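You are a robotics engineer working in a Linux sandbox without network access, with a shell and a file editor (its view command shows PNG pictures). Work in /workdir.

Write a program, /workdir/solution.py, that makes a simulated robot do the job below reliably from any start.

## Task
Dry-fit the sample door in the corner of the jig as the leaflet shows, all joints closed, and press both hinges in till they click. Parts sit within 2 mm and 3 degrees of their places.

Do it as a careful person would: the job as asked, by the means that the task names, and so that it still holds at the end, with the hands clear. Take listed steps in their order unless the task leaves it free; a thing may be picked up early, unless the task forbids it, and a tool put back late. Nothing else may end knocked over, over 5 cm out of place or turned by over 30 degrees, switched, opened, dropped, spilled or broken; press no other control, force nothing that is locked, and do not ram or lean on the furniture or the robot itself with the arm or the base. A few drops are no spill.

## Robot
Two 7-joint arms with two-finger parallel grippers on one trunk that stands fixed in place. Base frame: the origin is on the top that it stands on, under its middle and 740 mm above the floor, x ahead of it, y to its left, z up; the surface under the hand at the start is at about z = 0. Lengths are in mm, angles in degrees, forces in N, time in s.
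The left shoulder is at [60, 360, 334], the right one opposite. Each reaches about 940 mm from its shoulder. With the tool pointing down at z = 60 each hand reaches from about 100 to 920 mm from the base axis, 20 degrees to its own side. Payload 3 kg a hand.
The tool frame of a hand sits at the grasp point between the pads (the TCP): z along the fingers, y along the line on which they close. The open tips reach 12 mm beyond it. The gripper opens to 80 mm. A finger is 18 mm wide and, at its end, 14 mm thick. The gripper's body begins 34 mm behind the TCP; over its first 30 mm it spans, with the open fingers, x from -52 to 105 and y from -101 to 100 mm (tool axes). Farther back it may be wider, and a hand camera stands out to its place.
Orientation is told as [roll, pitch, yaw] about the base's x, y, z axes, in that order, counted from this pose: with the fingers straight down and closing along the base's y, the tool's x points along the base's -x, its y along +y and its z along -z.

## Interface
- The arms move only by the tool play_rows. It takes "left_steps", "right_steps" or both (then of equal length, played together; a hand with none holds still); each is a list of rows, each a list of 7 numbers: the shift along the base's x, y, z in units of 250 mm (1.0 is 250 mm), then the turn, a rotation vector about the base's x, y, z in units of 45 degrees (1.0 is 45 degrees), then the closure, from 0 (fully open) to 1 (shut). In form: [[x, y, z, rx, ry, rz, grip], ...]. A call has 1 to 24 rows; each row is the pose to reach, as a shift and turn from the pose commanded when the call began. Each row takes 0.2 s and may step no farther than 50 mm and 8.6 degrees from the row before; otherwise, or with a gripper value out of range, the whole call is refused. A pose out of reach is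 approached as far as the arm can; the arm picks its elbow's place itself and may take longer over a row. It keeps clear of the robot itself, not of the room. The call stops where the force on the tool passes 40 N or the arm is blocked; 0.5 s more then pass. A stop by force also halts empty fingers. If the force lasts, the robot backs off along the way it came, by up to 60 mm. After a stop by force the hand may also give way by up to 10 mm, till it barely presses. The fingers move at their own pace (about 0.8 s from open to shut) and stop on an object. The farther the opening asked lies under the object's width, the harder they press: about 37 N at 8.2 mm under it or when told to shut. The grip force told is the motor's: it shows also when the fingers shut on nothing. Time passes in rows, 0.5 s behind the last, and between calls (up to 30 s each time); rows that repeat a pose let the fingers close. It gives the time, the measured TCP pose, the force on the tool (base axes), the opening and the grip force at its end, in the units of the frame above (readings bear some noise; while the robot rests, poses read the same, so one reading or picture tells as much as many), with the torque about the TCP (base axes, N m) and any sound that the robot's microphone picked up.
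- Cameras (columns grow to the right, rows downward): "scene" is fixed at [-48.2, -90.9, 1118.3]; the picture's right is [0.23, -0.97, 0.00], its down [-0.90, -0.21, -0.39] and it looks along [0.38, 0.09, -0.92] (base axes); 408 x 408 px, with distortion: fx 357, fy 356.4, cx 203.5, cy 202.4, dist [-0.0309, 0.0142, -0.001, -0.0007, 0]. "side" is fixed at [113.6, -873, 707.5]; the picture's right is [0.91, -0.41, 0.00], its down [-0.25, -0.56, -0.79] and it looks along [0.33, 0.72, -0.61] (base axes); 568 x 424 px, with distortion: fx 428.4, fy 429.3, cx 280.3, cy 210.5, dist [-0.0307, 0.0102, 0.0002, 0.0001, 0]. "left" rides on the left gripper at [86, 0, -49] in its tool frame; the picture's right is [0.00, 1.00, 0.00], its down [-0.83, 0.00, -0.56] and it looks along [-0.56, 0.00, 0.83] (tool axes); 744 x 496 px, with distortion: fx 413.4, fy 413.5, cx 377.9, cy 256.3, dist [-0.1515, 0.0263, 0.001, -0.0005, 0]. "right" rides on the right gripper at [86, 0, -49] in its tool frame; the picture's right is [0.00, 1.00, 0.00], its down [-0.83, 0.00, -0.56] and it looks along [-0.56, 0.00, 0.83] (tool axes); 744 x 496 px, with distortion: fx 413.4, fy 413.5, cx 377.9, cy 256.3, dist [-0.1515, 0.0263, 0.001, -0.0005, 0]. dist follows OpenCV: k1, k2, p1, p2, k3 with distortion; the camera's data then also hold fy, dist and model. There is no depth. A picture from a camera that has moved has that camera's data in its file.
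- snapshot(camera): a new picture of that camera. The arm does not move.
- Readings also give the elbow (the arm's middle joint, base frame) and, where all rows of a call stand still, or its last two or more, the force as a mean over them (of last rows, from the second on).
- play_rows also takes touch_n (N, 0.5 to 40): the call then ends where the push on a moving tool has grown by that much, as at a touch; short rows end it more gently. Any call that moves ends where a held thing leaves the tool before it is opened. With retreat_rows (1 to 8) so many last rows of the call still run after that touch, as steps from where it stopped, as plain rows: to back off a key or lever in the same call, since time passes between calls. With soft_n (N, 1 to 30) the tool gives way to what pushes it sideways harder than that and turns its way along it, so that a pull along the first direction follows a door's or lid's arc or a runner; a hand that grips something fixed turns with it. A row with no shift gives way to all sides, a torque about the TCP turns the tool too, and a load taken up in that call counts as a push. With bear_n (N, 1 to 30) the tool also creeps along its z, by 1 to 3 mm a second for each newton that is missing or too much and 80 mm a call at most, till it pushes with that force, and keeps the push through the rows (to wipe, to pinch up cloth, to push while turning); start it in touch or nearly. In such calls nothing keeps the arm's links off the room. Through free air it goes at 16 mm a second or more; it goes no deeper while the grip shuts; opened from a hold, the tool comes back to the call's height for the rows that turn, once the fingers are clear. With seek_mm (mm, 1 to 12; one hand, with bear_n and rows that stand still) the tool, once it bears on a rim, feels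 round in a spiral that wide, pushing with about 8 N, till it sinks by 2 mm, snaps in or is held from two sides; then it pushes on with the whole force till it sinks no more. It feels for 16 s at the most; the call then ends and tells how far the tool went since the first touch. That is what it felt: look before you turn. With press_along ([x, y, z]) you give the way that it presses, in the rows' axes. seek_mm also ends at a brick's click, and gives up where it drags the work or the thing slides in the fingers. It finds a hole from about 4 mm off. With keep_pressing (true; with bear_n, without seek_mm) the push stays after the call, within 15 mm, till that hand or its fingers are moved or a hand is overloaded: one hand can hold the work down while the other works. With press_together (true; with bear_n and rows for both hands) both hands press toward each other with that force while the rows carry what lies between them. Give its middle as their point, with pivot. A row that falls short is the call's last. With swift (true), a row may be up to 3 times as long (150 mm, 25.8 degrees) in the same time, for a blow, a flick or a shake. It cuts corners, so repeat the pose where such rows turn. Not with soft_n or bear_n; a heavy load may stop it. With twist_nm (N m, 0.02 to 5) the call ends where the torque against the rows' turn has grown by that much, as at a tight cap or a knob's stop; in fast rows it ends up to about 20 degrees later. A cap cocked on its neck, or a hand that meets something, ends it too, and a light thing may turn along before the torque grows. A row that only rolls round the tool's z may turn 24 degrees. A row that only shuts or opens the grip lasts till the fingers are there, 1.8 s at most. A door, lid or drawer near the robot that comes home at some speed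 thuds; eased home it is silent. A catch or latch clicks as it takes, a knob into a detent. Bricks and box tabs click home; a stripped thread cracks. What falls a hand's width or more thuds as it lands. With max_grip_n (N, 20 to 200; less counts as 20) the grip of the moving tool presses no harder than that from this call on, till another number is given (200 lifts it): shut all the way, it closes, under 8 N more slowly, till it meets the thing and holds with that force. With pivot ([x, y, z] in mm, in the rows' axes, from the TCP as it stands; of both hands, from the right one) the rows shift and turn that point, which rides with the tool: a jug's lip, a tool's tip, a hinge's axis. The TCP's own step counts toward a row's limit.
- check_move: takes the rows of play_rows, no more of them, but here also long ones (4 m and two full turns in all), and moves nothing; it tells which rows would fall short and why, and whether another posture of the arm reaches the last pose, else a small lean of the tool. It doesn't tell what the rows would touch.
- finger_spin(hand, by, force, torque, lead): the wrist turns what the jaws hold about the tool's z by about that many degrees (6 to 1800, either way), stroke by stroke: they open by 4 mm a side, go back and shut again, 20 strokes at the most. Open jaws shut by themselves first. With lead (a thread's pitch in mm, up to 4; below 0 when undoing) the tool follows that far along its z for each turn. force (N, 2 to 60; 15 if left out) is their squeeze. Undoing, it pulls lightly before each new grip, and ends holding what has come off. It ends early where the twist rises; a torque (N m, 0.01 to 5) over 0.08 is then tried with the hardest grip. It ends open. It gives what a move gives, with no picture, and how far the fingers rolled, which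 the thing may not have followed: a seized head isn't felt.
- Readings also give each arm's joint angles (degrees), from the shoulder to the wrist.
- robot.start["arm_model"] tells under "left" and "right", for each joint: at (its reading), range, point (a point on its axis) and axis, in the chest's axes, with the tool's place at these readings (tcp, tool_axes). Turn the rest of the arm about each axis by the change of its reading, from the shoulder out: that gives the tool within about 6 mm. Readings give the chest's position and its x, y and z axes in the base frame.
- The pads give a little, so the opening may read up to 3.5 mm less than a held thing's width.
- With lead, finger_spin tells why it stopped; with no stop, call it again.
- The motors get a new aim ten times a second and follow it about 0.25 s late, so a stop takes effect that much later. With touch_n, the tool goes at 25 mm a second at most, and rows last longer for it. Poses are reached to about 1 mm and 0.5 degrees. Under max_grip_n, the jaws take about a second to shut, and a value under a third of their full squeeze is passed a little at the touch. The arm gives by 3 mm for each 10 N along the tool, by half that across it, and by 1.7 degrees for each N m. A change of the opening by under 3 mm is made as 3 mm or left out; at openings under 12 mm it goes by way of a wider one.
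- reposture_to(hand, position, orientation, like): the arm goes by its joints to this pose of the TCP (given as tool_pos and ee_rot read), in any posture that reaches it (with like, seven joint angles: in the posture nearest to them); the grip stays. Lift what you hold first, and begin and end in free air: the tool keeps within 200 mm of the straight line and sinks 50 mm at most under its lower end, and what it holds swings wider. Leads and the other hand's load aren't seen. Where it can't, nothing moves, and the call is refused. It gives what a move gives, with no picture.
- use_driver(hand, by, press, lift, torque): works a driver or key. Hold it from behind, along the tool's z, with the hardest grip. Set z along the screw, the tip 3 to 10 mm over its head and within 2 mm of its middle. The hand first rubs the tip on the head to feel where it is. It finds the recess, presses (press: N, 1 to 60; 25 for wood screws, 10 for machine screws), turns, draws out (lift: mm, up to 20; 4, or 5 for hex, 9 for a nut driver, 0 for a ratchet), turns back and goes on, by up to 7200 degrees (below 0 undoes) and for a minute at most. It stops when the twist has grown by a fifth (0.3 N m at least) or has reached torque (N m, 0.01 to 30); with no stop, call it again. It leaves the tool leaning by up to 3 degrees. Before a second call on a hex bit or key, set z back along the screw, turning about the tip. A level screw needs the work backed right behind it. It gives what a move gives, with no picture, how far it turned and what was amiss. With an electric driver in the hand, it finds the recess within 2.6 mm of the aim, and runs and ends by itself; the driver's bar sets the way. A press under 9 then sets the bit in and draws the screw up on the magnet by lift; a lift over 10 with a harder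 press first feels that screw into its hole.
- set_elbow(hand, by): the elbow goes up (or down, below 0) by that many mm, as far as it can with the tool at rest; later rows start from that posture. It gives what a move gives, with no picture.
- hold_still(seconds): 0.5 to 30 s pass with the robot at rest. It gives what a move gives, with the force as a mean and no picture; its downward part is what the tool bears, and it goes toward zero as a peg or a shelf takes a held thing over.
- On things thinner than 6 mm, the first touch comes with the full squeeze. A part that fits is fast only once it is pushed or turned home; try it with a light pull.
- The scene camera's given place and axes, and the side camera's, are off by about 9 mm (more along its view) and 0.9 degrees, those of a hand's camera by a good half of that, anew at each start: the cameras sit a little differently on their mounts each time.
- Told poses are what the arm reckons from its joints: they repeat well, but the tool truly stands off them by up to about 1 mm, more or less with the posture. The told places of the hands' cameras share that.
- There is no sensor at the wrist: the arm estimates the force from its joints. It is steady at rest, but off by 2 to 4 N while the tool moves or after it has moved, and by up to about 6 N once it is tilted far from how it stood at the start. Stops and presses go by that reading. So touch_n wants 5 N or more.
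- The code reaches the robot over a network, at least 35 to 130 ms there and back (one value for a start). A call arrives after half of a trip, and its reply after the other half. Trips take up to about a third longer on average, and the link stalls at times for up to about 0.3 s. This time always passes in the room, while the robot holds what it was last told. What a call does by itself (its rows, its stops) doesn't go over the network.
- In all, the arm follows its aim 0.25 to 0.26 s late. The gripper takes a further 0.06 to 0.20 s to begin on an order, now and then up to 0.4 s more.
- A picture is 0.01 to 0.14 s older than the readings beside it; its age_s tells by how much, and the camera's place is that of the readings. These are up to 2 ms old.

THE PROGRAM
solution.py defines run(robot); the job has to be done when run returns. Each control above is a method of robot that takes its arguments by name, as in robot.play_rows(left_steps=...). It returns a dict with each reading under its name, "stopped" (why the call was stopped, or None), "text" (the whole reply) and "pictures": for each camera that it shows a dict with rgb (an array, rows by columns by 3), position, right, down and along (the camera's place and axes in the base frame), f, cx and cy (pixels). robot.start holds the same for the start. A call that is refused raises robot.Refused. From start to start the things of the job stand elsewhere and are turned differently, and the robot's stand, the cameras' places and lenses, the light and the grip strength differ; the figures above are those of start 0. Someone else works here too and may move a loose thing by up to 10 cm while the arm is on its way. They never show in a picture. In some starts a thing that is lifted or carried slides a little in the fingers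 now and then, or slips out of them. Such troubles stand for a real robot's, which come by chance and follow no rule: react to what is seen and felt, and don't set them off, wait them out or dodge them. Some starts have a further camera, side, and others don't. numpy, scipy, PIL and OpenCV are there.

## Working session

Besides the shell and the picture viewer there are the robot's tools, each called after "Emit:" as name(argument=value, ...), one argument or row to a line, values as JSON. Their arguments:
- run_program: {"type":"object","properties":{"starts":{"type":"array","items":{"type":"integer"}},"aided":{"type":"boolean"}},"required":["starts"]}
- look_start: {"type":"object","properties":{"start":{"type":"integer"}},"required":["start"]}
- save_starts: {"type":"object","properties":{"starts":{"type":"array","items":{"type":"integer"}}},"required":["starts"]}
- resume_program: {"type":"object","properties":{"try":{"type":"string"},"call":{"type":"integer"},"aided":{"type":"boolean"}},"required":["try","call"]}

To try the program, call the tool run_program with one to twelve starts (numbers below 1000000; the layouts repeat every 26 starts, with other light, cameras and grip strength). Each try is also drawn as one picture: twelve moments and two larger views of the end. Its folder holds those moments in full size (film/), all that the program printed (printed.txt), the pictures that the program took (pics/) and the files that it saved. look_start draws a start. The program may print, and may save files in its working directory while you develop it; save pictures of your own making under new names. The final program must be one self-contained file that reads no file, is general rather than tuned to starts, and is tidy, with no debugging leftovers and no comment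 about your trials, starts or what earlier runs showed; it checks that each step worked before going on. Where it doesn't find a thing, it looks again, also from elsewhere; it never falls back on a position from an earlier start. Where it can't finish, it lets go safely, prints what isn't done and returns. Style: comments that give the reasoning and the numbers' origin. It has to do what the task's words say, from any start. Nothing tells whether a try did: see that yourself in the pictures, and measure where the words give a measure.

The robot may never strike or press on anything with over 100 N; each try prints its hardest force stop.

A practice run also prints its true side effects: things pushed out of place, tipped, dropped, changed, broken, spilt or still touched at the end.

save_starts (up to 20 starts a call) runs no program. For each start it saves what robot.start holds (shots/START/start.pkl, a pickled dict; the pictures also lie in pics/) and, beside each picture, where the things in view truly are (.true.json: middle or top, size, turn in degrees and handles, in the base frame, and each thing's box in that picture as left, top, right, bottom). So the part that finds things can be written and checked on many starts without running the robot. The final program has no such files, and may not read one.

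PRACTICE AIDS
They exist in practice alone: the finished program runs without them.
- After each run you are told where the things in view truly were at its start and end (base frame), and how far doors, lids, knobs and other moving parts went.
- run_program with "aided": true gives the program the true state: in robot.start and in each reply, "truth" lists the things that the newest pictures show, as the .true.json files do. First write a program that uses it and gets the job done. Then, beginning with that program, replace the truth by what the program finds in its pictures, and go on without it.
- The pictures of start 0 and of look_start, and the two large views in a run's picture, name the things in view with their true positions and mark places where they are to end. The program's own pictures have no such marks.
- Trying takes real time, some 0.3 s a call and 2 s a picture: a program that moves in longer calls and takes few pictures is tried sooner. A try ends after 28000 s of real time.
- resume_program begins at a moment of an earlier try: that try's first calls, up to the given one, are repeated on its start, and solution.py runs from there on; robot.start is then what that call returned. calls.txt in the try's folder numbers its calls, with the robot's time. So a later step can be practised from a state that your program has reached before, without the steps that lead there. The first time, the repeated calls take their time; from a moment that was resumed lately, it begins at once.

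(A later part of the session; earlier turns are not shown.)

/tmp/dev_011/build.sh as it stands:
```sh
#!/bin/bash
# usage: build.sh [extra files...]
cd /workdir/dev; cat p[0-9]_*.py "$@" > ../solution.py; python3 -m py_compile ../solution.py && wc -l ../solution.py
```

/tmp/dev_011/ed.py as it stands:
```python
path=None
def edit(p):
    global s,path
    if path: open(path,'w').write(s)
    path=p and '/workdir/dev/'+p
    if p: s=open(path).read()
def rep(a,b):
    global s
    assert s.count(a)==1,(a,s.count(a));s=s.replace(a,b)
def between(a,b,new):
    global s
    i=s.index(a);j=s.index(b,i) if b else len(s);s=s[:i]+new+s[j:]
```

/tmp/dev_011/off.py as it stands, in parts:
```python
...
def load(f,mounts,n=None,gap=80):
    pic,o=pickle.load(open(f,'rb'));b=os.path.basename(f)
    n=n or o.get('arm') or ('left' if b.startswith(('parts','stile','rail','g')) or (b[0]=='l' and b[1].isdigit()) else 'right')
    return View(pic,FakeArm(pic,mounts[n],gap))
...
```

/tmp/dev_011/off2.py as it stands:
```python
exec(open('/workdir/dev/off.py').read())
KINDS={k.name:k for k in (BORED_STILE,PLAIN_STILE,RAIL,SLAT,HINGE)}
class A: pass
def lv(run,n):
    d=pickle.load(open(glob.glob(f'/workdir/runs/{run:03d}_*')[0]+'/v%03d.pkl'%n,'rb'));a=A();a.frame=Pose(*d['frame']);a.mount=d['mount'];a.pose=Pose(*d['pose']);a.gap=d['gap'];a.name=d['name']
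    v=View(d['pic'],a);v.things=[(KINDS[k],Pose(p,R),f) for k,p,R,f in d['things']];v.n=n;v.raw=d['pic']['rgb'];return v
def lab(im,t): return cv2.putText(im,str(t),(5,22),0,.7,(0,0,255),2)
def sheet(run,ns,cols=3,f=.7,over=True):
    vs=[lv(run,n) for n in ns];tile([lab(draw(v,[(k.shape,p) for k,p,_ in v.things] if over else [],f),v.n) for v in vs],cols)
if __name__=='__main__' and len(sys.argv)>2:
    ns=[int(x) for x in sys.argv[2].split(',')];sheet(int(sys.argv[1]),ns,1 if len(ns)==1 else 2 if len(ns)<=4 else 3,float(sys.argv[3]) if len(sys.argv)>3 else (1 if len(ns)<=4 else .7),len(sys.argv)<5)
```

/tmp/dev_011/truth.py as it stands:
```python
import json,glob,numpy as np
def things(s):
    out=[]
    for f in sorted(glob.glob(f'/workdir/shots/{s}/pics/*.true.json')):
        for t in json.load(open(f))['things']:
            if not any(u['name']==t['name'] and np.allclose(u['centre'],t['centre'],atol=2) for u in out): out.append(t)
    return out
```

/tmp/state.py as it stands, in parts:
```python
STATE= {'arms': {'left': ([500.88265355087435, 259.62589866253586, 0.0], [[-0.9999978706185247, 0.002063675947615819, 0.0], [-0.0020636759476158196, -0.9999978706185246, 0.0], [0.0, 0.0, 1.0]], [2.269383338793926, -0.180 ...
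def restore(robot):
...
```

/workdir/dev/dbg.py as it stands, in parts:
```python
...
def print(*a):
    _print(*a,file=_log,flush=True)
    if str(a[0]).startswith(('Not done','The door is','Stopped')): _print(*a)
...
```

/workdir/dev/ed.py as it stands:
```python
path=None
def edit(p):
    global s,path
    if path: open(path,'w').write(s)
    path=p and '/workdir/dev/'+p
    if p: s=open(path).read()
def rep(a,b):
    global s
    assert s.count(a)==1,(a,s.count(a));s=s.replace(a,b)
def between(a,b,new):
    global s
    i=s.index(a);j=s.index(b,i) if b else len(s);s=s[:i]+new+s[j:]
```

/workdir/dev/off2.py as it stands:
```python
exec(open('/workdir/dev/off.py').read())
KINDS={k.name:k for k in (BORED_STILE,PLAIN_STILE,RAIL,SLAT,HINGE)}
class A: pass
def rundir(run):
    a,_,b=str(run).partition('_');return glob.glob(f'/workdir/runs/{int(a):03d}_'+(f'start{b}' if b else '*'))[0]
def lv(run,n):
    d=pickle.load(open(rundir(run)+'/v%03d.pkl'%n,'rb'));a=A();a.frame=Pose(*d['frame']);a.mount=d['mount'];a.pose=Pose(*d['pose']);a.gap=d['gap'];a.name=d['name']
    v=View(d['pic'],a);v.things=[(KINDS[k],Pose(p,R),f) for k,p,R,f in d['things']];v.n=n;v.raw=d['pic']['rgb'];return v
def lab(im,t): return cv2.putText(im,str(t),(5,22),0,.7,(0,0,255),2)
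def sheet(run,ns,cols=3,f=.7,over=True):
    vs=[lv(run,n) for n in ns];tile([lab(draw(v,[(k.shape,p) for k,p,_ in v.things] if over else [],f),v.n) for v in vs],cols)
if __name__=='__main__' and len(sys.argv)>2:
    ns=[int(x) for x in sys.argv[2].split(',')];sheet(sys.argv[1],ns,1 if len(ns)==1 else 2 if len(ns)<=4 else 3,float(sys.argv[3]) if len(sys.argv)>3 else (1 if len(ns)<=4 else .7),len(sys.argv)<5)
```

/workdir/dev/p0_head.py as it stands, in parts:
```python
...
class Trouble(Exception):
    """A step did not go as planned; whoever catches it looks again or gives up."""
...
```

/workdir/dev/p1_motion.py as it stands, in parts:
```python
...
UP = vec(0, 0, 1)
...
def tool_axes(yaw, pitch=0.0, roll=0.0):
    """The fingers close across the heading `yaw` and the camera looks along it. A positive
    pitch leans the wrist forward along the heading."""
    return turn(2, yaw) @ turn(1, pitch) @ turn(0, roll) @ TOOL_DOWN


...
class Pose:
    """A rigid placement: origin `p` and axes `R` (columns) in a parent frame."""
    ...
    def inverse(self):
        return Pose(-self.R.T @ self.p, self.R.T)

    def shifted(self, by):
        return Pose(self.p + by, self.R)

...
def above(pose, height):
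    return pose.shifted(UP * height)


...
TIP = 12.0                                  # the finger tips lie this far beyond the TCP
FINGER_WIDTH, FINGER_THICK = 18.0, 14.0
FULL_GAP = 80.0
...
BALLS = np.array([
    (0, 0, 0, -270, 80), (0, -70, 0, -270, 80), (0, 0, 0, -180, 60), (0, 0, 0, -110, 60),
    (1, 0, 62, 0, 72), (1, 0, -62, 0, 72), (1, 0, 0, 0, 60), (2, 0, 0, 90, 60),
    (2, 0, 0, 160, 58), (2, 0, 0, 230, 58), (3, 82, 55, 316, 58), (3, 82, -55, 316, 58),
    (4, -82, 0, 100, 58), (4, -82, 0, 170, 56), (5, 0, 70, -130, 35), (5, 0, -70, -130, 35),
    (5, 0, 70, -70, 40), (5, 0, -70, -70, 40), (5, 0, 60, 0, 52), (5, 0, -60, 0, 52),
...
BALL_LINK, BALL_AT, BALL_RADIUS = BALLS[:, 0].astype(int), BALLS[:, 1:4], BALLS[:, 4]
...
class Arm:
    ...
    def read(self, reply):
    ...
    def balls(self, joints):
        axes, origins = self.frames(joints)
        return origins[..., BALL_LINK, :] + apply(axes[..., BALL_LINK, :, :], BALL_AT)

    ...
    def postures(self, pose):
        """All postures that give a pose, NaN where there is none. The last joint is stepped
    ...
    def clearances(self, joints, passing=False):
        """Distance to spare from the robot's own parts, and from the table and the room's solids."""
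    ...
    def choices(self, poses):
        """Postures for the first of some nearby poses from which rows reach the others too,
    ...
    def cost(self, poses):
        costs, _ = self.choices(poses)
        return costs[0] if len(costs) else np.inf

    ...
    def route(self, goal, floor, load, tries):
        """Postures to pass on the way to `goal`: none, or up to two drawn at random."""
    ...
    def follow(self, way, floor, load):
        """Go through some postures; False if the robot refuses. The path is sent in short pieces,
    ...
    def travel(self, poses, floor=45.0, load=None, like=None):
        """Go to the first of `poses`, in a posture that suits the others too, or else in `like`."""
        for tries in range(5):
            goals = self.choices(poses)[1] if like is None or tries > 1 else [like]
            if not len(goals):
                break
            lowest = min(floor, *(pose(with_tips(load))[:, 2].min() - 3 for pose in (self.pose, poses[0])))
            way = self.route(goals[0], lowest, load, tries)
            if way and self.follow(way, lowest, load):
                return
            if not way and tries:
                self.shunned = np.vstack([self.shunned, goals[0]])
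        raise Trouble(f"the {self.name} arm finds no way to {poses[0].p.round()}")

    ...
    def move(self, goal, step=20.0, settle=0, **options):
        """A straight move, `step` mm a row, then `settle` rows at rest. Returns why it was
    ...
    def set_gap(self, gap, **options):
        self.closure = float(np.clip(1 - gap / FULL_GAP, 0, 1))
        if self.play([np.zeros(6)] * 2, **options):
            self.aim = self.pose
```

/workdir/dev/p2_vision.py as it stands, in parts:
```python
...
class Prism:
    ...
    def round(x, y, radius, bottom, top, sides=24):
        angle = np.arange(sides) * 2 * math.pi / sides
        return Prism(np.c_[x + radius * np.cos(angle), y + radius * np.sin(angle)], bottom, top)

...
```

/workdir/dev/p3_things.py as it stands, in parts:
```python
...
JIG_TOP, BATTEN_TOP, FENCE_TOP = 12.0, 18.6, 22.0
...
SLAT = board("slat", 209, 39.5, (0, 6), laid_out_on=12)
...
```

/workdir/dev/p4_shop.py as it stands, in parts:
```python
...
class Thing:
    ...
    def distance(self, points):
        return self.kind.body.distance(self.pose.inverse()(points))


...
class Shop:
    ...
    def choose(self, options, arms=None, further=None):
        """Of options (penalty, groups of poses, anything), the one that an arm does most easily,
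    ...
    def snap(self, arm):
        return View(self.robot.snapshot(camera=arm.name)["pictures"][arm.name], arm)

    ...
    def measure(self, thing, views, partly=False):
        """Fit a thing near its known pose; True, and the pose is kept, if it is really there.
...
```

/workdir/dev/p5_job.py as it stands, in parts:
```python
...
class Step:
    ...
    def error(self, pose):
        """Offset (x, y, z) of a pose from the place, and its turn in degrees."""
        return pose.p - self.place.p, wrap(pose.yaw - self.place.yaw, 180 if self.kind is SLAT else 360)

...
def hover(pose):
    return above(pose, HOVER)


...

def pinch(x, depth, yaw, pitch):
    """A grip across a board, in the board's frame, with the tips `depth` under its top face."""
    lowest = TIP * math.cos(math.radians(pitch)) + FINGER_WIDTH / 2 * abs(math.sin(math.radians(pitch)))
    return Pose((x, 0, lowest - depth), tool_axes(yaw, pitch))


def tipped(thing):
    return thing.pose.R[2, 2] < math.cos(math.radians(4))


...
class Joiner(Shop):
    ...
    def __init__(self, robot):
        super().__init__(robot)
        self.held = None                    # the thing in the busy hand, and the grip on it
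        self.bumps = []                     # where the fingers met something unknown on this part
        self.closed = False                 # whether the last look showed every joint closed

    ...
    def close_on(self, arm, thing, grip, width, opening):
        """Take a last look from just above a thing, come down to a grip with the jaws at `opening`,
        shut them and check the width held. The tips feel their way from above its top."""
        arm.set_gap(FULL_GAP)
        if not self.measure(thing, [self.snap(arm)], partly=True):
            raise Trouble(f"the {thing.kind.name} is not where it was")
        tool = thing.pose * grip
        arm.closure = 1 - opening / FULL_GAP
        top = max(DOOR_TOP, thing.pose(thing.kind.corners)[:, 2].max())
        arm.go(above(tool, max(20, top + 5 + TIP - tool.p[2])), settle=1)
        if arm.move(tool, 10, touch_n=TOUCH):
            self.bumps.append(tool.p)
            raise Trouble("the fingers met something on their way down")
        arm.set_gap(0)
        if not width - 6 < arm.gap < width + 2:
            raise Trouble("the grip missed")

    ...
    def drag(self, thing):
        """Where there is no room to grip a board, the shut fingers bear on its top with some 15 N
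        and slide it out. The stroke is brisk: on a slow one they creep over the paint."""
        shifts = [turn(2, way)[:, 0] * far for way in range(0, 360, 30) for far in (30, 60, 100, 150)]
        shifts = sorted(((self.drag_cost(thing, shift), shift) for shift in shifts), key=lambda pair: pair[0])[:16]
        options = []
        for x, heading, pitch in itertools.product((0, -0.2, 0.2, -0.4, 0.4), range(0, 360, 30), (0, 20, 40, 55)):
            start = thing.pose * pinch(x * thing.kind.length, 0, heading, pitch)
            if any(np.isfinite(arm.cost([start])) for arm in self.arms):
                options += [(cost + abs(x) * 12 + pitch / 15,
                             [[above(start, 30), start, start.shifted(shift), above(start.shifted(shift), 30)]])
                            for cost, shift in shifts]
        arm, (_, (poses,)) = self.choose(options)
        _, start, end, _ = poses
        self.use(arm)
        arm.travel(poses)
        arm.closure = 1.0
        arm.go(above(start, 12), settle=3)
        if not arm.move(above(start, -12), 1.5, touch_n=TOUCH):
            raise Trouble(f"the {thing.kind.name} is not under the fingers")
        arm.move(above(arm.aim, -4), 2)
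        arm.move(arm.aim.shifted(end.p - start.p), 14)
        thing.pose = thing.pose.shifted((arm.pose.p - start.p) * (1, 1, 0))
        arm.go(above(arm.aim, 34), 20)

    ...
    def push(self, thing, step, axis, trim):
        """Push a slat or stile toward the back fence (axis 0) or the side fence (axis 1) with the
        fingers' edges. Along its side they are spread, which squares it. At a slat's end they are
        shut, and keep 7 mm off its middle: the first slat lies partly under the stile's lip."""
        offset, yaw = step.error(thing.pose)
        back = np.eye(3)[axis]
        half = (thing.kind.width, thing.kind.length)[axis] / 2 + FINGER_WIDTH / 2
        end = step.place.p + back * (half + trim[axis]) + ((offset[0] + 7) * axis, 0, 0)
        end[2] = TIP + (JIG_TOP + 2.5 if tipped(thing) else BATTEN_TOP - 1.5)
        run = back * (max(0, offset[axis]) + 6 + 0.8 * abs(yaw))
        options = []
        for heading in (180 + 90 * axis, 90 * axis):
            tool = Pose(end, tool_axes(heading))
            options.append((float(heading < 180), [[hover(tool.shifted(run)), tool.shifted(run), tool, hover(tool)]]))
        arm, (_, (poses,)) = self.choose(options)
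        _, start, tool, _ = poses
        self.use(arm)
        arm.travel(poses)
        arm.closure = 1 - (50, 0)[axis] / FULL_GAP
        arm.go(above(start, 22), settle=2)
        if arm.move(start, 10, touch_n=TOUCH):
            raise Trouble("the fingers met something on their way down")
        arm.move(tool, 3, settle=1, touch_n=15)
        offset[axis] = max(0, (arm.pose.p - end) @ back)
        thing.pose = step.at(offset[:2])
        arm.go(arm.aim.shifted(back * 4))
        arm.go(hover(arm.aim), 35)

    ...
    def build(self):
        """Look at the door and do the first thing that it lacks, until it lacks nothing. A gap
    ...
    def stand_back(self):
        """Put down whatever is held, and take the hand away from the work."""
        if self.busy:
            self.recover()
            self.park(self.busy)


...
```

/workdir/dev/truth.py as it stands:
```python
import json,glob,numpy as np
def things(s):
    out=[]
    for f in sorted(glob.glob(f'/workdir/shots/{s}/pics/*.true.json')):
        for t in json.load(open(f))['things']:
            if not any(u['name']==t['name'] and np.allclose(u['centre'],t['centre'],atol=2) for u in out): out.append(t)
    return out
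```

```bash
cd /workdir; cat dev/mkres.py; cat dev/drylib.py | head -60; cat /tmp/m4.py; grep -n "TROUBLE no arm" runs/041*/log.txt runs/039*/log.txt | cut -c1-100 | head -30; tail -25 runs/041_start174/log.txt | cut -c1-200
```

```text
import sys,pickle,glob,numpy as np
a,_,b=sys.argv[1].partition('_');n=int(sys.argv[2])
d0=glob.glob(f'/workdir/runs/{int(a):03d}_'+(f'start{b}' if b else '*'))[0]
arms={}
for f in sorted(glob.glob(d0+'/v*.pkl')):
    if int(f[-7:-4])>n: break
    d=pickle.load(open(f,'rb'));arms[d['name']]=(d['frame'][0].tolist(),d['frame'][1].tolist(),d['mount'].tolist())
am=pickle.load(open(glob.glob('/workdir/shots/0/start.pkl')[0],'rb'))['arm_model']
am={k:{'range':np.array(am[k]['range']).tolist()} for k in ('left','right')}
print('STATE=',dict(arms=arms,busy=d['name'],am=am,things=[(k,p.tolist(),R.tolist(),f) for k,p,R,f in d['things']]))
print('''
def restore(robot):
    robot.start=dict(robot.start);robot.start.setdefault('arm_model',STATE['am'])
    if 'left_ee_rot' not in robot.start: robot.start.update(robot.hold_still(seconds=0.5))
    j=Joiner(robot);K={k.name:k for k in NEEDED}
    for a in list(j.arms):
        if a.name in STATE['arms']:
            p,R,m=STATE['arms'][a.name];a.shift_frame(Pose(p,R));a.mount[:]=m
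            if a.name==STATE['busy']: j.busy=a
            if a.reply[a.name+'_gripper_force']>10: a.closure=1.0
    for k,p,R,f in STATE['things']:
        t=Thing(K[k],Pose(p,R));t.groove_known|=f;(j.fitted if f else j.loose).append(t)
    j.mark_room(j.arms[0].frame,Pose.flat(-44,157,0,90),240);j.mark_hinges()
    return j
''')
exec(open('/workdir/dev/off2.py').read());exec(open('/workdir/dev/truth.py').read())
S=int(sys.argv[1]);V=len(sys.argv)>2
st=pickle.load(open(f'/workdir/shots/{S}/start.pkl','rb'))
T0=things(S);leaf=[t for t in T0 if t['name']=='leaflet'][0]
(sc,jig),=Plan([View(st['pictures']['scene'])],(-50,-1000),(900,1000),4.).search(JIG,Pose.flat(0,0,0,0),180+np.arange(-30,31,3),1)
if sc<.25: jig=Pose.flat(leaf['centre'][0]-142,leaf['centre'][1]+159,0,180)
jig=Pose.flat(round(jig.p[0]/50)*50,round((jig.p[1]-10)/50)*50+10,0,180)
jig=Pose.flat(jig.p[0],{5:160,8:260,18:160,25:260}.get(S,jig.p[1]),0,180)
if S==18: jig.p[0]=500
class R:
    class Refused(Exception): pass
    def __init__(s): s.start=st;s.o={k:v for k,v in st.items() if k!='pictures'};s.o.update(stopped=None,text='');s.t=0;s.width=0
    def put(s,a,pose,q):
        r,p,y=Rotation.from_matrix(pose.R@TOOL_DOWN).as_euler('xyz',degrees=True)
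        s.o=dict(s.o);s.o.update({a.name+'_tool_pos':pose.p,a.name+'_ee_rot':[r,p,y],a.name+'_joint angles':q,'text':''});return s.o
    def reposture_to(s,hand,position,orientation,like):
        a=s.arms[hand];s.t+=1.7;return s.put(a,a.tool_at(np.array(like)),like)
    def play_rows(s,**k):
        n=[x for x in k if x.endswith('_steps')][0];a=s.arms[n[:-6]];rows=k[n];s.t+=.7+.2*len(rows)
        r=np.array(rows[-1]);base=a.frame*a.aim;goal=Pose(base.p+r[:3]*250,Rotation.from_rotvec(r[3:6]*45,degrees=True).as_matrix()@base.R)
        q=a.postures(a.frame.inverse()*goal);q=q[((q>a.low)&(q<a.high)).all(1)]
        if not len(q): print('   !! no posture for row',a.name,goal.p,sys._getframe(3).f_code.co_name);q=a.joints[None]
        q=q[np.abs(q-a.joints).max(1).argmin()]
        if np.abs(q-a.joints).max()>60 and abs(q[1])>5: print('   !! jump',a.name,goal.p,[sys._getframe(k).f_code.co_name for k in (3,4,5)],a.joints.round(),q.round())
        o=s.put(a,goal,q);o[a.name+'_finger_gap']=max(80*(1-r[6]),s.width)
        if sys._getframe(3).f_code.co_name=='press_in': a.clicked=True
        return o
class FF:
    share=worst=1;worth=1.25;slack=.3;hits=shown=np.ones(30);shares=np.ones(1)
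    def __init__(s,shape,pose,*a,**k): s.pose=pose
class VV:
    def __init__(s,a): s.arm=a;s.told=a.pose
    def warmth(s,p): return np.zeros(len(p))
Fit=FF;Shop.snap=lambda self,a:VV(a);Shop.find_jig=lambda self:jig;Shop.jig_in=lambda *a:Pose.flat(0,0,0,0)
def fl(self):
    self.look(corners((-50,-110,0),(-170,420,240))[[0,2,5,7]],[vec(x,155,380) for x in (130,60,200)])
    c=Pose.flat(*leaf['centre'][:2],0,leaf['yaw']);self.mark_room(jig,jig.inverse()*c*Pose.flat(0,-96.5,0,0),213)
Shop.find_leaflet=fl
def sv(self,height=380):
    n=0
    for x,y in SURVEY:
        try: self.look_down(patch(vec(x,y,0),120,220),height);n+=1
        except Trouble: print('   !! no survey view',x,y)
    K={'bored stile':BORED_STILE,'plain stile':PLAIN_STILE,'door rail':RAIL,'beaded slat':SLAT,'cup hinge':HINGE};self.loose=[]
    for t in T0:
        k=K.get(t['name'])
        if k is HINGE:
            rest=HINGE.rests[0 if t['tilt']>100 else 1 if t['tilt']<20 else 2];p=Pose.flat(0,0,0,t['yaw'])*rest;p=p.shifted((t['centre']-p((0,.8,30)))*(1,1,0))
        elif k: p=Pose.flat(*t['centre'][:2],t['foot_top_z'][1],t['yaw'])
        if k: self.loose.append(Thing(k,jig.inverse()*p))
Shop.survey=sv
Shop.shows_groove=lambda self,t,side:side==-1
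co=Joiner.close_on
def co2(self,arm,thing,tool,width,opening): self.robot.width=width-.5;co(self,arm,thing,tool,width,opening)
Joiner.close_on=co2
lg=Joiner.let_go
def lg2(self,*a): lg(self,*a);self.robot.width=0
Joiner.let_go=lg2
ch=Shop.choose;log=[]
def ch2(self,options,arms=None,further=None):
class Done(Exception): pass
def run(robot):
    j=restore(robot);j.get_ready=lambda:None
    k=STEPS[len(j.boards)].kind if len(j.boards)<8 else HINGE
    j.target=min((t for t in j.loose if t.kind is k),key=lambda t:np.linalg.norm(t.pose.p[:2]-NEAR_TO))
    old=j.fit_next;n=len(j.fitted)
    def fn():
        if len(j.fitted)>=n+MORE: raise Done
        old()
    j.fit_next=fn
    global PATIENCE;PATIENCE=5
    try: j.build()
    except (Done,Trouble): pass
runs/041_start174/log.txt:126:  TROUBLE no arm reaches there
runs/041_start174/log.txt:129:  TROUBLE no arm reaches there
runs/041_start183/log.txt:162:  TROUBLE no arm reaches there
runs/041_start183/log.txt:165:  TROUBLE no arm reaches there
runs/041_start183/log.txt:168:  TROUBLE no arm reaches there
runs/041_start183/log.txt:171:  TROUBLE no arm reaches there
runs/041_start183/log.txt:174:  TROUBLE no arm reaches there
runs/041_start184/log.txt:110:  TROUBLE no arm reaches there
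runs/041_start184/log.txt:113:  TROUBLE no arm reaches there
runs/041_start187/log.txt:144:  TROUBLE no arm reaches there
runs/039_start167/log.txt:69:  TROUBLE no arm reaches there
runs/039_start167/log.txt:70:  TROUBLE no arm reaches there
runs/039_start167/log.txt:71:  TROUBLE no arm reaches there
runs/039_start167/log.txt:72:  TROUBLE no arm reaches there
runs/039_start167/log.txt:73:  TROUBLE no arm reaches there
runs/039_start167/log.txt:74:  TROUBLE no arm reaches there
runs/039_start167/log.txt:75:  TROUBLE no arm reaches there
runs/039_start167/log.txt:76:  TROUBLE no arm reaches there
runs/039_start167/log.txt:77:  TROUBLE no arm reaches there
runs/039_start167/log.txt:78:  TROUBLE no arm reaches there
runs/039_start167/log.txt:79:  TROUBLE no arm reaches there
runs/039_start167/log.txt:80:  TROUBLE no arm reaches there
runs/039_start168/log.txt:108:  TROUBLE no arm reaches there
runs/039_start170/log.txt:36:  TROUBLE no arm reaches there
runs/039_start179/log.txt:2:  TROUBLE no arm reaches there
runs/039_start179/log.txt:3:  TROUBLE no arm reaches there
runs/039_start179/log.txt:4:  TROUBLE no arm reaches there
t930 hinge [157.6 209.1  41.8] y-0.2 t107.5
 > stand_up
  gap0 r t941 aim [157.1 149.1  42.6] d [0.5 0.4 0.1] F [ 1.2 -2.  -1.4] gap 17.6 J [48, 39, 13, 110, -29, 78, -10]  
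  move r t957 aim [102.1 296.9  98.8] d [-0.   0.2  0. ] F [ 0.5 -1.2 -2.5] gap 17.6 J [-67, 61, 67, 149, -2, 33, -112] stopped in row 5 (right hand): the force on the tool changed by as much as  
t968 hinge [110.9 279.   42.5] y24.3 t0.0
 > press_in
  fit measure [92] [110.8 280.   43. ] y24.8 t1.3 moved [-0.1 -0.1  0.5] s0.86 w0.50 k1.32 
  gap0 l t983 aim [106.  290.7 101.2] d [-0.3 -0.  -0.2] F [ 2.  -1.3  1. ] gap 18.0 J [42, 28, 14, 117, -11, 36, -2]  
  best line_up [93] [ 21.8 243.   58.8] y90.0 t1.0 moved [-0.1 -0.3  0.1] s0.81 w0.58 k0.44
  fit line_up [93] [ 21.9 242.4  31. ] y90.0 t0.0 moved [-0.1 -0.6  0. ] s1.00 w1.00 k0.21 
  lineup [ 0.9 -0.   0.1] [ 11.2 243.   89.8] y0.3 t179.1
  inserted [-0.2  0.3  2.1] l t995 aim [ 11.1 242.8  92.3] d [-0.1  0.5 -0.4] F [ 0.8 -2.2  1.2] gap 18.0 J [54, 32, -8, 112, 6, 36, 43]  
  move l t999 aim [ 11.1 242.8  84.3] d [-0.9  0.5  6.4] F [ 1.6 -1.4 13.8] gap 18.0 J [53, 32, -7, 112, 6, 36, 42]  
  move l t1000 aim [ 11.1 242.8  82.3] d [-1.   0.5  8.3] F [ 2.1 -2.5 17.6] gap 18.0 J [53, 32, -7, 112, 6, 36, 42]  
  move l t1001 aim [ 11.1 242.8  80.3] d [-1.4  0.7 10.1] F [ 3.1 -3.3 21.6] gap 18.0 J [53, 32, -8, 112, 6, 36, 42]  
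  HEARD snap t1002 [ 5.4 -7.1 25.5]
  move l t1002 aim [ 11.1 242.8  78.3] d [-1.5  0.3 10.9] F [ 5.4 -7.1 25.5] gap 18.0 J [53, 32, -8, 112, 6, 35, 43]  
t1008 REVIEW (-0.5 1.3 0.1) (-0.0 0.2 -0.1) (0.0 0.0 0.0) (0.0 0.0 0.0) (0.0 0.0 0.0) (0.0 0.0 0.0) (-0.0 0.7 0.0) (-0.3 0.2 0.1)
 > push 1 [-1.5 -1.5]
  TROUBLE no arm reaches there
t1009 REVIEW (-0.3 1.3 0.1) (-0.0 0.4 -0.0) (0.0 0.0 0.0) (0.0 0.0 0.0) (0.0 0.0 0.0) (0.0 0.0 0.0) (-0.0 0.7 0.0) (-0.3 0.3 0.0)
 > push 1 [-1.5 -1.5]
  TROUBLE no arm reaches there
t1012 REVIEW (-0.7 0.9 0.2) (-0.0 0.1 -0.1) (0.0 0.0 0.0) (0.0 0.0 0.0) (0.0 0.0 0.0) (0.0 0.0 0.0) (-0.0 0.3 0.2) (-0.3 0.1 0.0)
The door is closed and both hinges have clicked in.
```

```bash
cd /workdir; sed -n 60,100p dev/drylib.py; cat dev/dry.py; cat dev/off2.py | head -40; ls runs/041_start174/*.pkl | tail -2;  ls runs/041_start183/*.pkl | tail -2; ls runs/041_start184/*.pkl | tail -1
```

```text
def ch2(self,options,arms=None,further=None):
    who=sys._getframe(1).f_code.co_name
    if who=='take': who=sys._getframe(2).f_code.co_name
    try: arm,o=ch(self,options,arms,further)
    except Trouble: log.append(who+':NONE');raise
    c=o[0]+sum(arm.cost(p) for p in o[1])
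    if who not in('look','calibrate') or c>9: log.append('%s:%s%.0f'%(who[:3],arm.name[0],c))
    return arm,o
Shop.choose=ch2
_g=Arm.glide
def g2(self,*a):
    r=_g(self,*a)
    if sys._getframe(1).f_code.co_name=='carry': log.append('g%.0f'%r[0])
    return r
Arm.glide=g2
_ca=Joiner.carry
def ca2(self,arm,thing,grip,put):
    qs=[];rp=Arm.reposture
    def rp2(s,q): qs.append(s.joints+(q-s.joints)*np.linspace(0,1,8)[:,None]);rp(s,q)
    Arm.reposture=rp2
    try: _ca(self,arm,thing,grip,put)
    finally: Arm.reposture=rp
    ps=[arm.frame.inverse()*arm.tool_at(q)*grip.inverse() for q in np.vstack(qs)]
    h=max(p.p[2] for p in ps);tilt=max(math.degrees(math.acos(min(1,p.R[2,2]))) for p in ps) if thing.kind is not HINGE else 0
    out=max(np.abs(p.p[:2]-np.clip(p.p[:2],*WELL_INSIDE)).sum() for p in ps)
    if h>150 or tilt>20 or out>50: log[-1]+='(h%.0f t%.0f o%.0f)'%(h,tilt,out)
Joiner.carry=ca2
_T=Trouble.__init__
def _tr(self,*a):
    _T(self,*a)
    if 'no arm' not in a[0]: log.append('<%s>'%a[0])
Trouble.__init__=_tr
exec(open('/workdir/dev/drylib.py').read())
ATTEMPTS=7
r=R();j=Joiner(r);r.arms={a.name:a for a in j.arms};t=time.time()
try: j.build();j.stand_back();e='OK'
except Trouble as x: e='FAIL %s'%x
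print(S,jig.p[:2],e,'t%.0f cpu%.0f'%(r.t,time.time()-t),' '.join(log))
exec(open('/workdir/dev/off.py').read())
KINDS={k.name:k for k in (BORED_STILE,PLAIN_STILE,RAIL,SLAT,HINGE)}
class A: pass
def rundir(run):
    a,_,b=str(run).partition('_');return glob.glob(f'/workdir/runs/{int(a):03d}_'+(f'start{b}' if b else '*'))[0]
def lv(run,n):
    d=pickle.load(open(rundir(run)+'/v%03d.pkl'%n,'rb'));a=A();a.frame=Pose(*d['frame']);a.mount=d['mount'];a.pose=Pose(*d['pose']);a.gap=d['gap'];a.name=d['name']
    v=View(d['pic'],a);v.things=[(KINDS[k],Pose(p,R),f) for k,p,R,f in d['things']];v.n=n;v.raw=d['pic']['rgb'];return v
def lab(im,t): return cv2.putText(im,str(t),(5,22),0,.7,(0,0,255),2)
def sheet(run,ns,cols=3,f=.7,over=True):
    vs=[lv(run,n) for n in ns];tile([lab(draw(v,[(k.shape,p) for k,p,_ in v.things] if over else [],f),v.n) for v in vs],cols)
if __name__=='__main__' and len(sys.argv)>2:
    ns=[int(x) for x in sys.argv[2].split(',')];sheet(sys.argv[1],ns,1 if len(ns)==1 else 2 if len(ns)<=4 else 3,float(sys.argv[3]) if len(sys.argv)>3 else (1 if len(ns)<=4 else .7),len(sys.argv)<5)
runs/041_start174/v095.pkl
runs/041_start174/v096.pkl
runs/041_start183/v111.pkl
runs/041_start183/v112.pkl
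runs/041_start184/v088.pkl
```

```bash
cd /workdir; cat dev/off.py | head -20; python3 dev/mkres.py 41_174 95 > /tmp/state.py; cat > /tmp/t_push.py <<'E'
exec(open('/workdir/dev/off2.py').read())
exec(open('/tmp/state.py').read())
class R:
    start=pickle.load(open('/workdir/shots/0/start.pkl','rb'))
j=restore(R())
for a in j.arms:
    a.parked=a.choices([a.frame.inverse()*Pose((330,600*a.side,400),tool_axes(40*a.side))])[1][0]
print([ (a.name,a.frame.p) for a in j.arms])
for heading in (270,90):
  for pitch in (0,15,30,-15,-30):
    tool=Pose((35.5,312.5,29.1),tool_axes(heading,pitch))
    out=[]
    for a in j.arms:
        q=a.postures(tool);q=q[((q>a.low)&(q<a.high)).all(1)]
        if len(q):
            own,room=a.clearances(q)
            b=a.balls(q[room.argmax()][None])[0];d=j.room.distance(b,False)-BALL_RADIUS
            out.append((a.name,len(q),own.max().round(),room.max().round(1),BALLS[d.argmin()].tolist(),round(a.cost([hover(tool),tool]),1)))
    print(heading,pitch,out)
E
python3 /tmp/t_push.py
```

```text
import sys,pickle,glob,json,os,time
exec(''.join(open(n).read() for n in sorted(glob.glob('/workdir/dev/p[0-9]_*.py'))))
np.set_printoptions(suppress=True,precision=2,linewidth=160)
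class FakeArm:
    def __init__(s,pic,mount,gap=80):
        s.frame=Pose.flat(0,0,0,0);s.mount=mount
        u,_,vt=np.linalg.svd(np.c_[pic['right'],pic['down'],pic['along']])
        cam=Pose(pic['position'],u@vt);seat=Pose(CAMERA_AT,np.c_[(0,1,0),(-.827,0,-.562),(-.562,0,.827)])
        s.pose=cam*seat.inverse();s.gap=gap
def load(f,mounts,n=None,gap=80):
    pic,o=pickle.load(open(f,'rb'));b=os.path.basename(f)
    n=n or o.get('arm') or ('left' if b.startswith(('parts','stile','rail','g')) or (b[0]=='l' and b[1].isdigit()) else 'right')
    return View(pic,FakeArm(pic,mounts[n],gap))
def draw(v,items,f=2,crop=None,covers=()):
    im=cv2.resize(np.clip(255*(v.rgb/255)**.8,0,255).astype(np.uint8),None,fx=f,fy=f,interpolation=cv2.INTER_CUBIC);allp=[]
    for shape,pose in items:
        k=shape.samples(pose,v,covers);px=v.project(pose(shape.points[k]));allp+=list(px)
        for x,y in px: cv2.circle(im,(int((x+.5)*f),int((y+.5)*f)),1,(0,255,0),-1)
    if crop:
        c=(np.mean(allp,0)*f).astype(int) if allp else (0,0);im=np.pad(im,((crop,crop),(crop,crop),(0,0)))[c[1]:c[1]+2*crop,c[0]:c[0]+2*crop]
[('left', array([500.43, 158.84,   0.  ])), ('right', array([499.11, 160.18,   0.  ]))]
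270 0 [('left', 17, np.float64(220.0), np.float64(-18.5), [7.0, -32.0, 0.0, -60.0, 24.0], inf), ('right', 44, np.float64(185.0), np.float64(-19.7), [7.0, -32.0, 0.0, -60.0, 24.0], inf)]
270 15 [('left', 20, np.float64(219.0), np.float64(-27.8), [7.0, -32.0, 0.0, -60.0, 24.0], inf), ('right', 40, np.float64(171.0), np.float64(-27.5), [7.0, -32.0, 0.0, -60.0, 24.0], inf)]
270 30 [('left', 56, np.float64(231.0), np.float64(-28.5), [7.0, 0.0, -25.0, -66.0, 33.0], inf), ('right', 40, np.float64(178.0), np.float64(-29.8), [7.0, 0.0, -25.0, -66.0, 33.0], inf)]
270 -15 [('left', 12, np.float64(187.0), np.float64(-1.9), [7.0, -32.0, 0.0, -60.0, 24.0], inf), ('right', 66, np.float64(223.0), np.float64(-3.1), [7.0, -32.0, 0.0, -60.0, 24.0], inf)]
270 -30 [('left', 8, np.float64(155.0), np.float64(7.1), [7.0, 0.0, -70.0, -66.0, 33.0], np.float64(8.0)), ('right', 94, np.float64(219.0), np.float64(7.1), [7.0, 0.0, -70.0, -66.0, 33.0], np.float64(6.5))]
90 0 [('left', 29, np.float64(220.0), np.float64(-27.9), [7.0, 86.0, 0.0, -52.0, 24.0], inf), ('right', 36, np.float64(227.0), np.float64(-27.4), [7.0, 86.0, 0.0, -52.0, 24.0], inf)]
90 15 [('left', 27, np.float64(187.0), np.float64(-25.1), [7.0, 86.0, 0.0, -52.0, 24.0], inf), ('right', 57, np.float64(223.0), np.float64(-25.1), [7.0, 86.0, 0.0, -52.0, 24.0], inf)]
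90 30 [('left', 25, np.float64(155.0), np.float64(-9.6), [7.0, 86.0, 0.0, -52.0, 24.0], inf), ('right', 94, np.float64(219.0), np.float64(-9.6), [7.0, 86.0, 0.0, -52.0, 24.0], inf)]
90 -15 [('left', 33, np.float64(219.0), np.float64(-27.9), [7.0, 86.0, 0.0, -52.0, 24.0], inf), ('right', 27, np.float64(161.0), np.float64(-27.4), [7.0, 86.0, 0.0, -52.0, 24.0], inf)]
90 -30 [('left', 61, np.float64(226.0), np.float64(-28.5), [7.0, 0.0, 25.0, -66.0, 33.0], inf), ('right', 23, np.float64(178.0), np.float64(-29.8), [7.0, 0.0, 25.0, -66.0, 33.0], inf)]
```

```bash
cd /workdir; cat > /tmp/e1.py <<'E'
exec(open('/workdir/dev/ed.py').read())
edit('p5_job.py')
between('''        shut, and keep 7 mm off its middle: the first slat lies partly under the stile's lip."""''','''        arm, (_, (poses,)) = self.choose(options)
        _, start, tool, _ = poses''','''        shut, and keep 7 mm off its middle: the first slat lies partly under the stile's lip. At the
        stile's end, the hand may have to lean back from a hinge."""
        offset, yaw = step.error(thing.pose)
        back = np.eye(3)[axis]
        half = (thing.kind.width, thing.kind.length)[axis] / 2
        face = step.place.p + back * (half + trim[axis]) + ((offset[0] + 7) * axis, 0, 0)
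        face[2] = JIG_TOP + 2.5 if tipped(thing) else BATTEN_TOP - 1.5
        run = back * (max(0, offset[axis]) + 6 + 0.8 * abs(yaw))
        options = []
        for penalty, heading, lean in [(0, 180, 0), (1, 0, 0)] + [(5, 180, 30)] * (thing.kind is not SLAT):
            tool = Pose(face + back * tip_reach(90 - lean) + UP * tip_reach(lean), tool_axes(heading + 90 * axis, -lean))
            options.append((penalty, [[hover(tool.shifted(run)), tool.shifted(run), tool, hover(tool)]]))
''')
rep("offset[axis] = max(0, (arm.pose.p - end) @ back)","offset[axis] = max(0, (arm.pose.p - tool.p) @ back)")
between('def pinch(x, depth','def tipped(','''def tip_reach(angle):
    """How far the finger tips' corners lie from the TCP in a direction `angle` degrees off their own."""
    return TIP * math.cos(math.radians(angle)) + FINGER_WIDTH / 2 * abs(math.sin(math.radians(angle)))


def pinch(x, depth, yaw, pitch):
    """A grip across a board, in the board's frame, with the tips `depth` under its top face."""
    return Pose((x, 0, tip_reach(pitch) - depth), tool_axes(yaw, pitch))


''')
rep('''        self.closed = False                 # whether''','''        self.doubted = np.full(3, np.inf)   # where a last look before a grip has failed
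        self.closed = False                 # whether''')
rep('''        shut them and check the width held. The tips feel their way from above its top."""
        arm.set_gap(FULL_GAP)
        if not self.measure(thing, [self.snap(arm)], partly=True):
            raise Trouble(f"the {thing.kind.name} is not where it was")
''','''        shut them and check the width held. The tips feel their way from above its top. A board that
        lies on the door is white on white, so a failed last look does not count a second time if
        the look from higher up has found the thing in the same place again."""
        arm.set_gap(FULL_GAP)
        if not self.measure(thing, [self.snap(arm)], partly=True) and np.linalg.norm(thing.pose.p - self.doubted) > 2:
            self.doubted = thing.pose.p
            raise Trouble(f"the {thing.kind.name} is not where it was")
''')
edit('p1_motion.py')
rep('''            way = self.route(goals[0], lowest, load, tries)
            if way and self.follow(way, lowest, load):
                return
''','''            way, before = self.route(goals[0], lowest, load, tries), self.joints
            if way and self.follow(way, lowest, load):
                return
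            if way and self.joints is before:       # from a dead point, only rows lead on
                self.move(above(self.aim, 25), 12)
''')
edit(None)
E
python3 /tmp/e1.py; grep -n "snapshot\|reposture" runs/041_start183/calls.txt | tail -22 | cut -c1-120; sed -n 156,178p runs/041_start183/log.txt | cut -c1-160
```

```text
701:701 1069.6 s reposture_to
702:702 1070.8 s reposture_to
703:703 1071.7 s reposture_to
705:705 1072.5 s snapshot
722:722 1093.0 s reposture_to
723:723 1093.1 s snapshot
725:725 1094.8 s reposture_to
726:726 1094.9 s snapshot
728:728 1097.2 s reposture_to
729:729 1097.3 s snapshot
731:731 1099.0 s reposture_to
732:732 1099.1 s snapshot
734:734 1101.8 s reposture_to
735:735 1103.7 s reposture_to
736:736 1105.6 s reposture_to
737:737 1105.6 s snapshot
739:739 1108.5 s reposture_to
740:740 1110.4 s reposture_to
741:741 1112.3 s reposture_to
742:742 1112.4 s snapshot
744:744 1115.8 s reposture_to
745:745 1118.2 s reposture_to
  move l t1085 aim [ 13.  244.1  83.6] d [-0.9  0.1  7. ] F [-0.4 -0.4 15.1] gap 18.0 J [53, 32, -7, 112, 6, 36, 42]  
  move l t1086 aim [ 13.  244.1  81.6] d [-1.4  0.3  8.8] F [ 1.  -1.3 18.2] gap 18.0 J [53, 32, -7, 112, 6, 36, 42]  
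  HEARD snap t1087 [ 2.4 -5.2 21.1]
  move l t1087 aim [ 13.  244.1  79.6] d [-1.8  0.1 10. ] F [ 2.4 -5.2 21.1] gap 18.0 J [53, 32, -7, 112, 6, 36, 42]  
t1093 REVIEW (-0.7 1.7 -0.0) (0.0 -0.0 -0.1) (0.0 0.0 0.0) (0.0 0.0 0.0) (0.0 0.0 0.0) (0.0 0.0 0.0) (-0.0 0.6 -0.1) (-0.1 0.5 -0.0)
 > push 1 [-1.5 -1.5]
  TROUBLE no arm reaches there
t1095 REVIEW (-0.5 1.7 -0.0) (0.0 0.2 0.0) (0.0 0.0 0.0) (0.0 0.0 0.0) (0.0 0.0 0.0) (0.0 0.0 0.0) (-0.0 0.6 -0.1) (0.1 0.7 0.0)
 > push 1 [-1.5 -1.5]
  TROUBLE no arm reaches there
t1097 REVIEW (-1.0 1.3 -0.1) (0.0 -0.7 -0.1) (0.0 0.0 0.0) (0.0 0.0 0.0) (0.0 0.0 0.0) (0.0 0.0 0.0) (-0.0 0.4 -0.1) (0.3 0.2 -0.1)
 > push 1 [-1.5 -1.5]
  TROUBLE no arm reaches there
t1099 REVIEW (-0.6 1.5 -0.1) (0.0 -0.2 -0.0) (0.0 0.0 0.0) (0.0 0.0 0.0) (0.0 0.0 0.0) (0.0 0.0 0.0) (-0.0 0.4 -0.1) (0.3 0.4 -0.0)
 > push 1 [-1.5 -1.5]
  TROUBLE no arm reaches there
t1106 REVIEW (0.5 1.7 0.1) (0.0 0.4 -0.0) (0.0 0.0 0.0) (0.0 0.0 0.0) (0.0 0.0 0.0) (0.0 0.0 0.0) (0.0 0.4 -0.0) (0.8 0.7 -0.1)
 > push 1 [-1.5 -1.5]
  TROUBLE no arm reaches there
t1112 REVIEW (-0.5 0.5 -0.0) (0.0 -0.9 0.0) (0.0 0.0 0.0) (0.0 0.0 0.0) (0.0 0.0 0.0) (0.0 0.0 0.0) (0.0 -0.0 -0.1) (0.5 -0.1 -0.0)
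The door is closed and both hinges have clicked in.
```

```bash
cd /workdir; awk '{print}' runs/041_start178/calls.txt | grep -n -i "refus" | head -5 | cut -c1-200; grep -n " 5[4-9][0-9]\.[0-9]" runs/041_start178/calls.txt | cut -c1-110 | head -70
```

```text
347:347 542.4 s reposture_to
348:348 545.0 s reposture_to
349:349 546.5 s reposture_to
350:350 546.7 s snapshot
351:351 548.5 s reposture_to
352:352 548.7 s snapshot
353:353 559.7 s reposture_to
354:354 561.4 s reposture_to
355:355 563.2 s reposture_to
356:356 564.9 s reposture_to
357:357 566.3 s play_rows
358:358 566.4 s snapshot
359:359 568.2 s play_rows
360:360 569.7 s play_rows
361:361 571.5 s play_rows
362:362 573.7 s play_rows
363:363 575.1 s reposture_to
364:364 576.9 s reposture_to
365:365 578.3 s reposture_to
366:366 580.6 s reposture_to
367:367 582.5 s reposture_to
368:368 584.2 s reposture_to
369:369 591.6 s play_rows
370:370 597.7 s play_rows
371:371 599.6 s play_rows
```

```bash
cd /workdir; python3 dev/mkres.py 41_183 108 > /tmp/state.py; cat > /tmp/m5.py <<'E'
def run(robot):
    j=restore(robot);j.get_ready=lambda:None
    for a in j.arms:
        if a is not j.busy: a.parked=a.joints
    j.build();j.stand_back();print('The door is',j.closed)
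E
python3 - <<'E'
exec(open('/tmp/state.py').read().split('\n')[0]);print([(k,f) for k,p,R,f in STATE['things']],STATE['busy'])
E
dev/build.sh dbg.py /tmp/state.py /tmp/m5.py
```

```text
[('bored stile', True), ('rail', True), ('slat', True), ('slat', True), ('slat', True), ('slat', True), ('rail', True), ('plain stile', True), ('hinge', True), ('hinge', True)] left
2123 ../solution.py
```

Emit:
resume_program(
  try="041_start183",
  call=723,
)

```text
start 183: the program ran to its end; ended at 1123 s after 19 calls; force stops 0; side effects: none; picture: runs/042_start183/film.png
truly, at the start (base frame, mm): bored stile middle [265.0, 252.0, 10.0], turned 7.0 degrees; door rail middle [309.0, 450.0, 10.0], turned 2.0 degrees; door rail middle [548.0, 436.0, 10.0], turned -7.0 degrees; plain stile middle [346.0, 347.0, 10.0], turned -1.0 degrees; beaded slat middle [216.0, -302.0, 15.0], turned -114.0 degrees; beaded slat middle [279.0, -333.0, 15.0], turned -115.0 degrees; beaded slat middle [343.0, -360.0, 15.0], turned -114.0 degrees; beaded slat middle [406.0, -391.0, 15.0], turned -115.0 degrees; cup hinge middle [556.0, -323.0, 9.0], turned 32.0 degrees; cup hinge middle [563.0, -476.0, 9.0], turned 108.0 degrees; leaflet middle [641.0, -24.0, 133.0], turned -93.0 degrees; line laser switch middle [915.0, 40.0, 273.0], turned to -0.0 degrees (shut 0.0, open 50.0); line laser middle [920.0, 35.0, 211.0], turned -90.0 degrees; slat rest middle [312.0, -346.0, 6.0], turned -114.0 degrees; moisture meter power button middle [895.0, -70.0, 191.0], slid to -0.0 (shut 0.0, open 3.0); moisture meter middle [926.0, -70.0, 174.0], turned 0.0 degrees
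truly, at the end (base frame, mm): bored stile middle [472.0, 7.0, 22.0], turned -90.0 degrees; door rail middle [372.0, -117.0, 22.0], turned 180.0 degrees; door rail middle [372.0, 131.0, 22.0], turned 0.0 degrees; plain stile middle [272.0, 7.0, 22.0], turned 90.0 degrees; beaded slat middle [313.0, 8.0, 21.0], turned 90.0 degrees; beaded slat middle [353.0, 7.0, 21.0], turned -90.0 degrees; beaded slat middle [393.0, 8.0, 21.0], turned -90.0 degrees; beaded slat middle [433.0, 7.0, 21.0], turned -90.0 degrees; cup hinge middle [479.0, -83.0, 61.0], turned -90.0 degrees; cup hinge middle [479.0, 97.0, 61.0], turned -90.0 degrees; leg mount middle [273.0, -572.0, 28.0], turned 0.0 degrees; leg mount middle [387.0, -572.0, 28.0], turned 0.0 degrees; leg mount middle [273.0, -652.0, 28.0], turned 0.0 degrees; leg mount middle [387.0, -652.0, 28.0], turned 0.0 degrees; drilled board middle [330.0, -612.0, 10.0], turned -90.0 degrees; toe kick clip middle [495.0, -571.0, 14.0], turned -96.0 degrees
truly, parts that move: line laser switch turns from 0 (shut) to 50 (open) degrees: -0 at the start, -0 to -0 on the way, -0 at the end; moisture meter power button slides from 0 (shut) to 3 (open) mm: -0 at the start, -0 to -0 on the way, -0 at the end; palm sander switch turns from 0 (shut) to 50 (open) degrees: -0 at the start, -0 to -0 on the way, -0 at the end; sander pad turns from 0 (shut) to 360 (open) degrees: -0 at the start, -0 to -0 on the way, -0 at the end; laser measure read button slides from 0 (shut) to 3 (open) mm: -0 at the start, -0 to -0 on the way, -0 at the end
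The door is True
```

```bash
cd /workdir; cut -c1-220 runs/042_start183/log.txt
```

```text
t1094 REVIEW (-0.3 1.8 -0.0) (0.0 0.3 -0.0) (0.0 0.0 0.0) (0.0 0.0 0.0) (0.0 0.0 0.0) (0.0 0.0 0.0) (-0.0 0.6 -0.1) (0.2 0.7 0.0)
 > push 1 [-1.5 -1.5]
t1116 REVIEW (0.6 0.2 0.1) (-0.0 0.5 0.0) (0.0 0.0 0.0) (0.0 0.0 0.0) (0.0 0.0 0.0) (0.0 0.0 0.0) (0.0 0.2 -0.0) (0.7 0.7 -0.1)
The door is True
```

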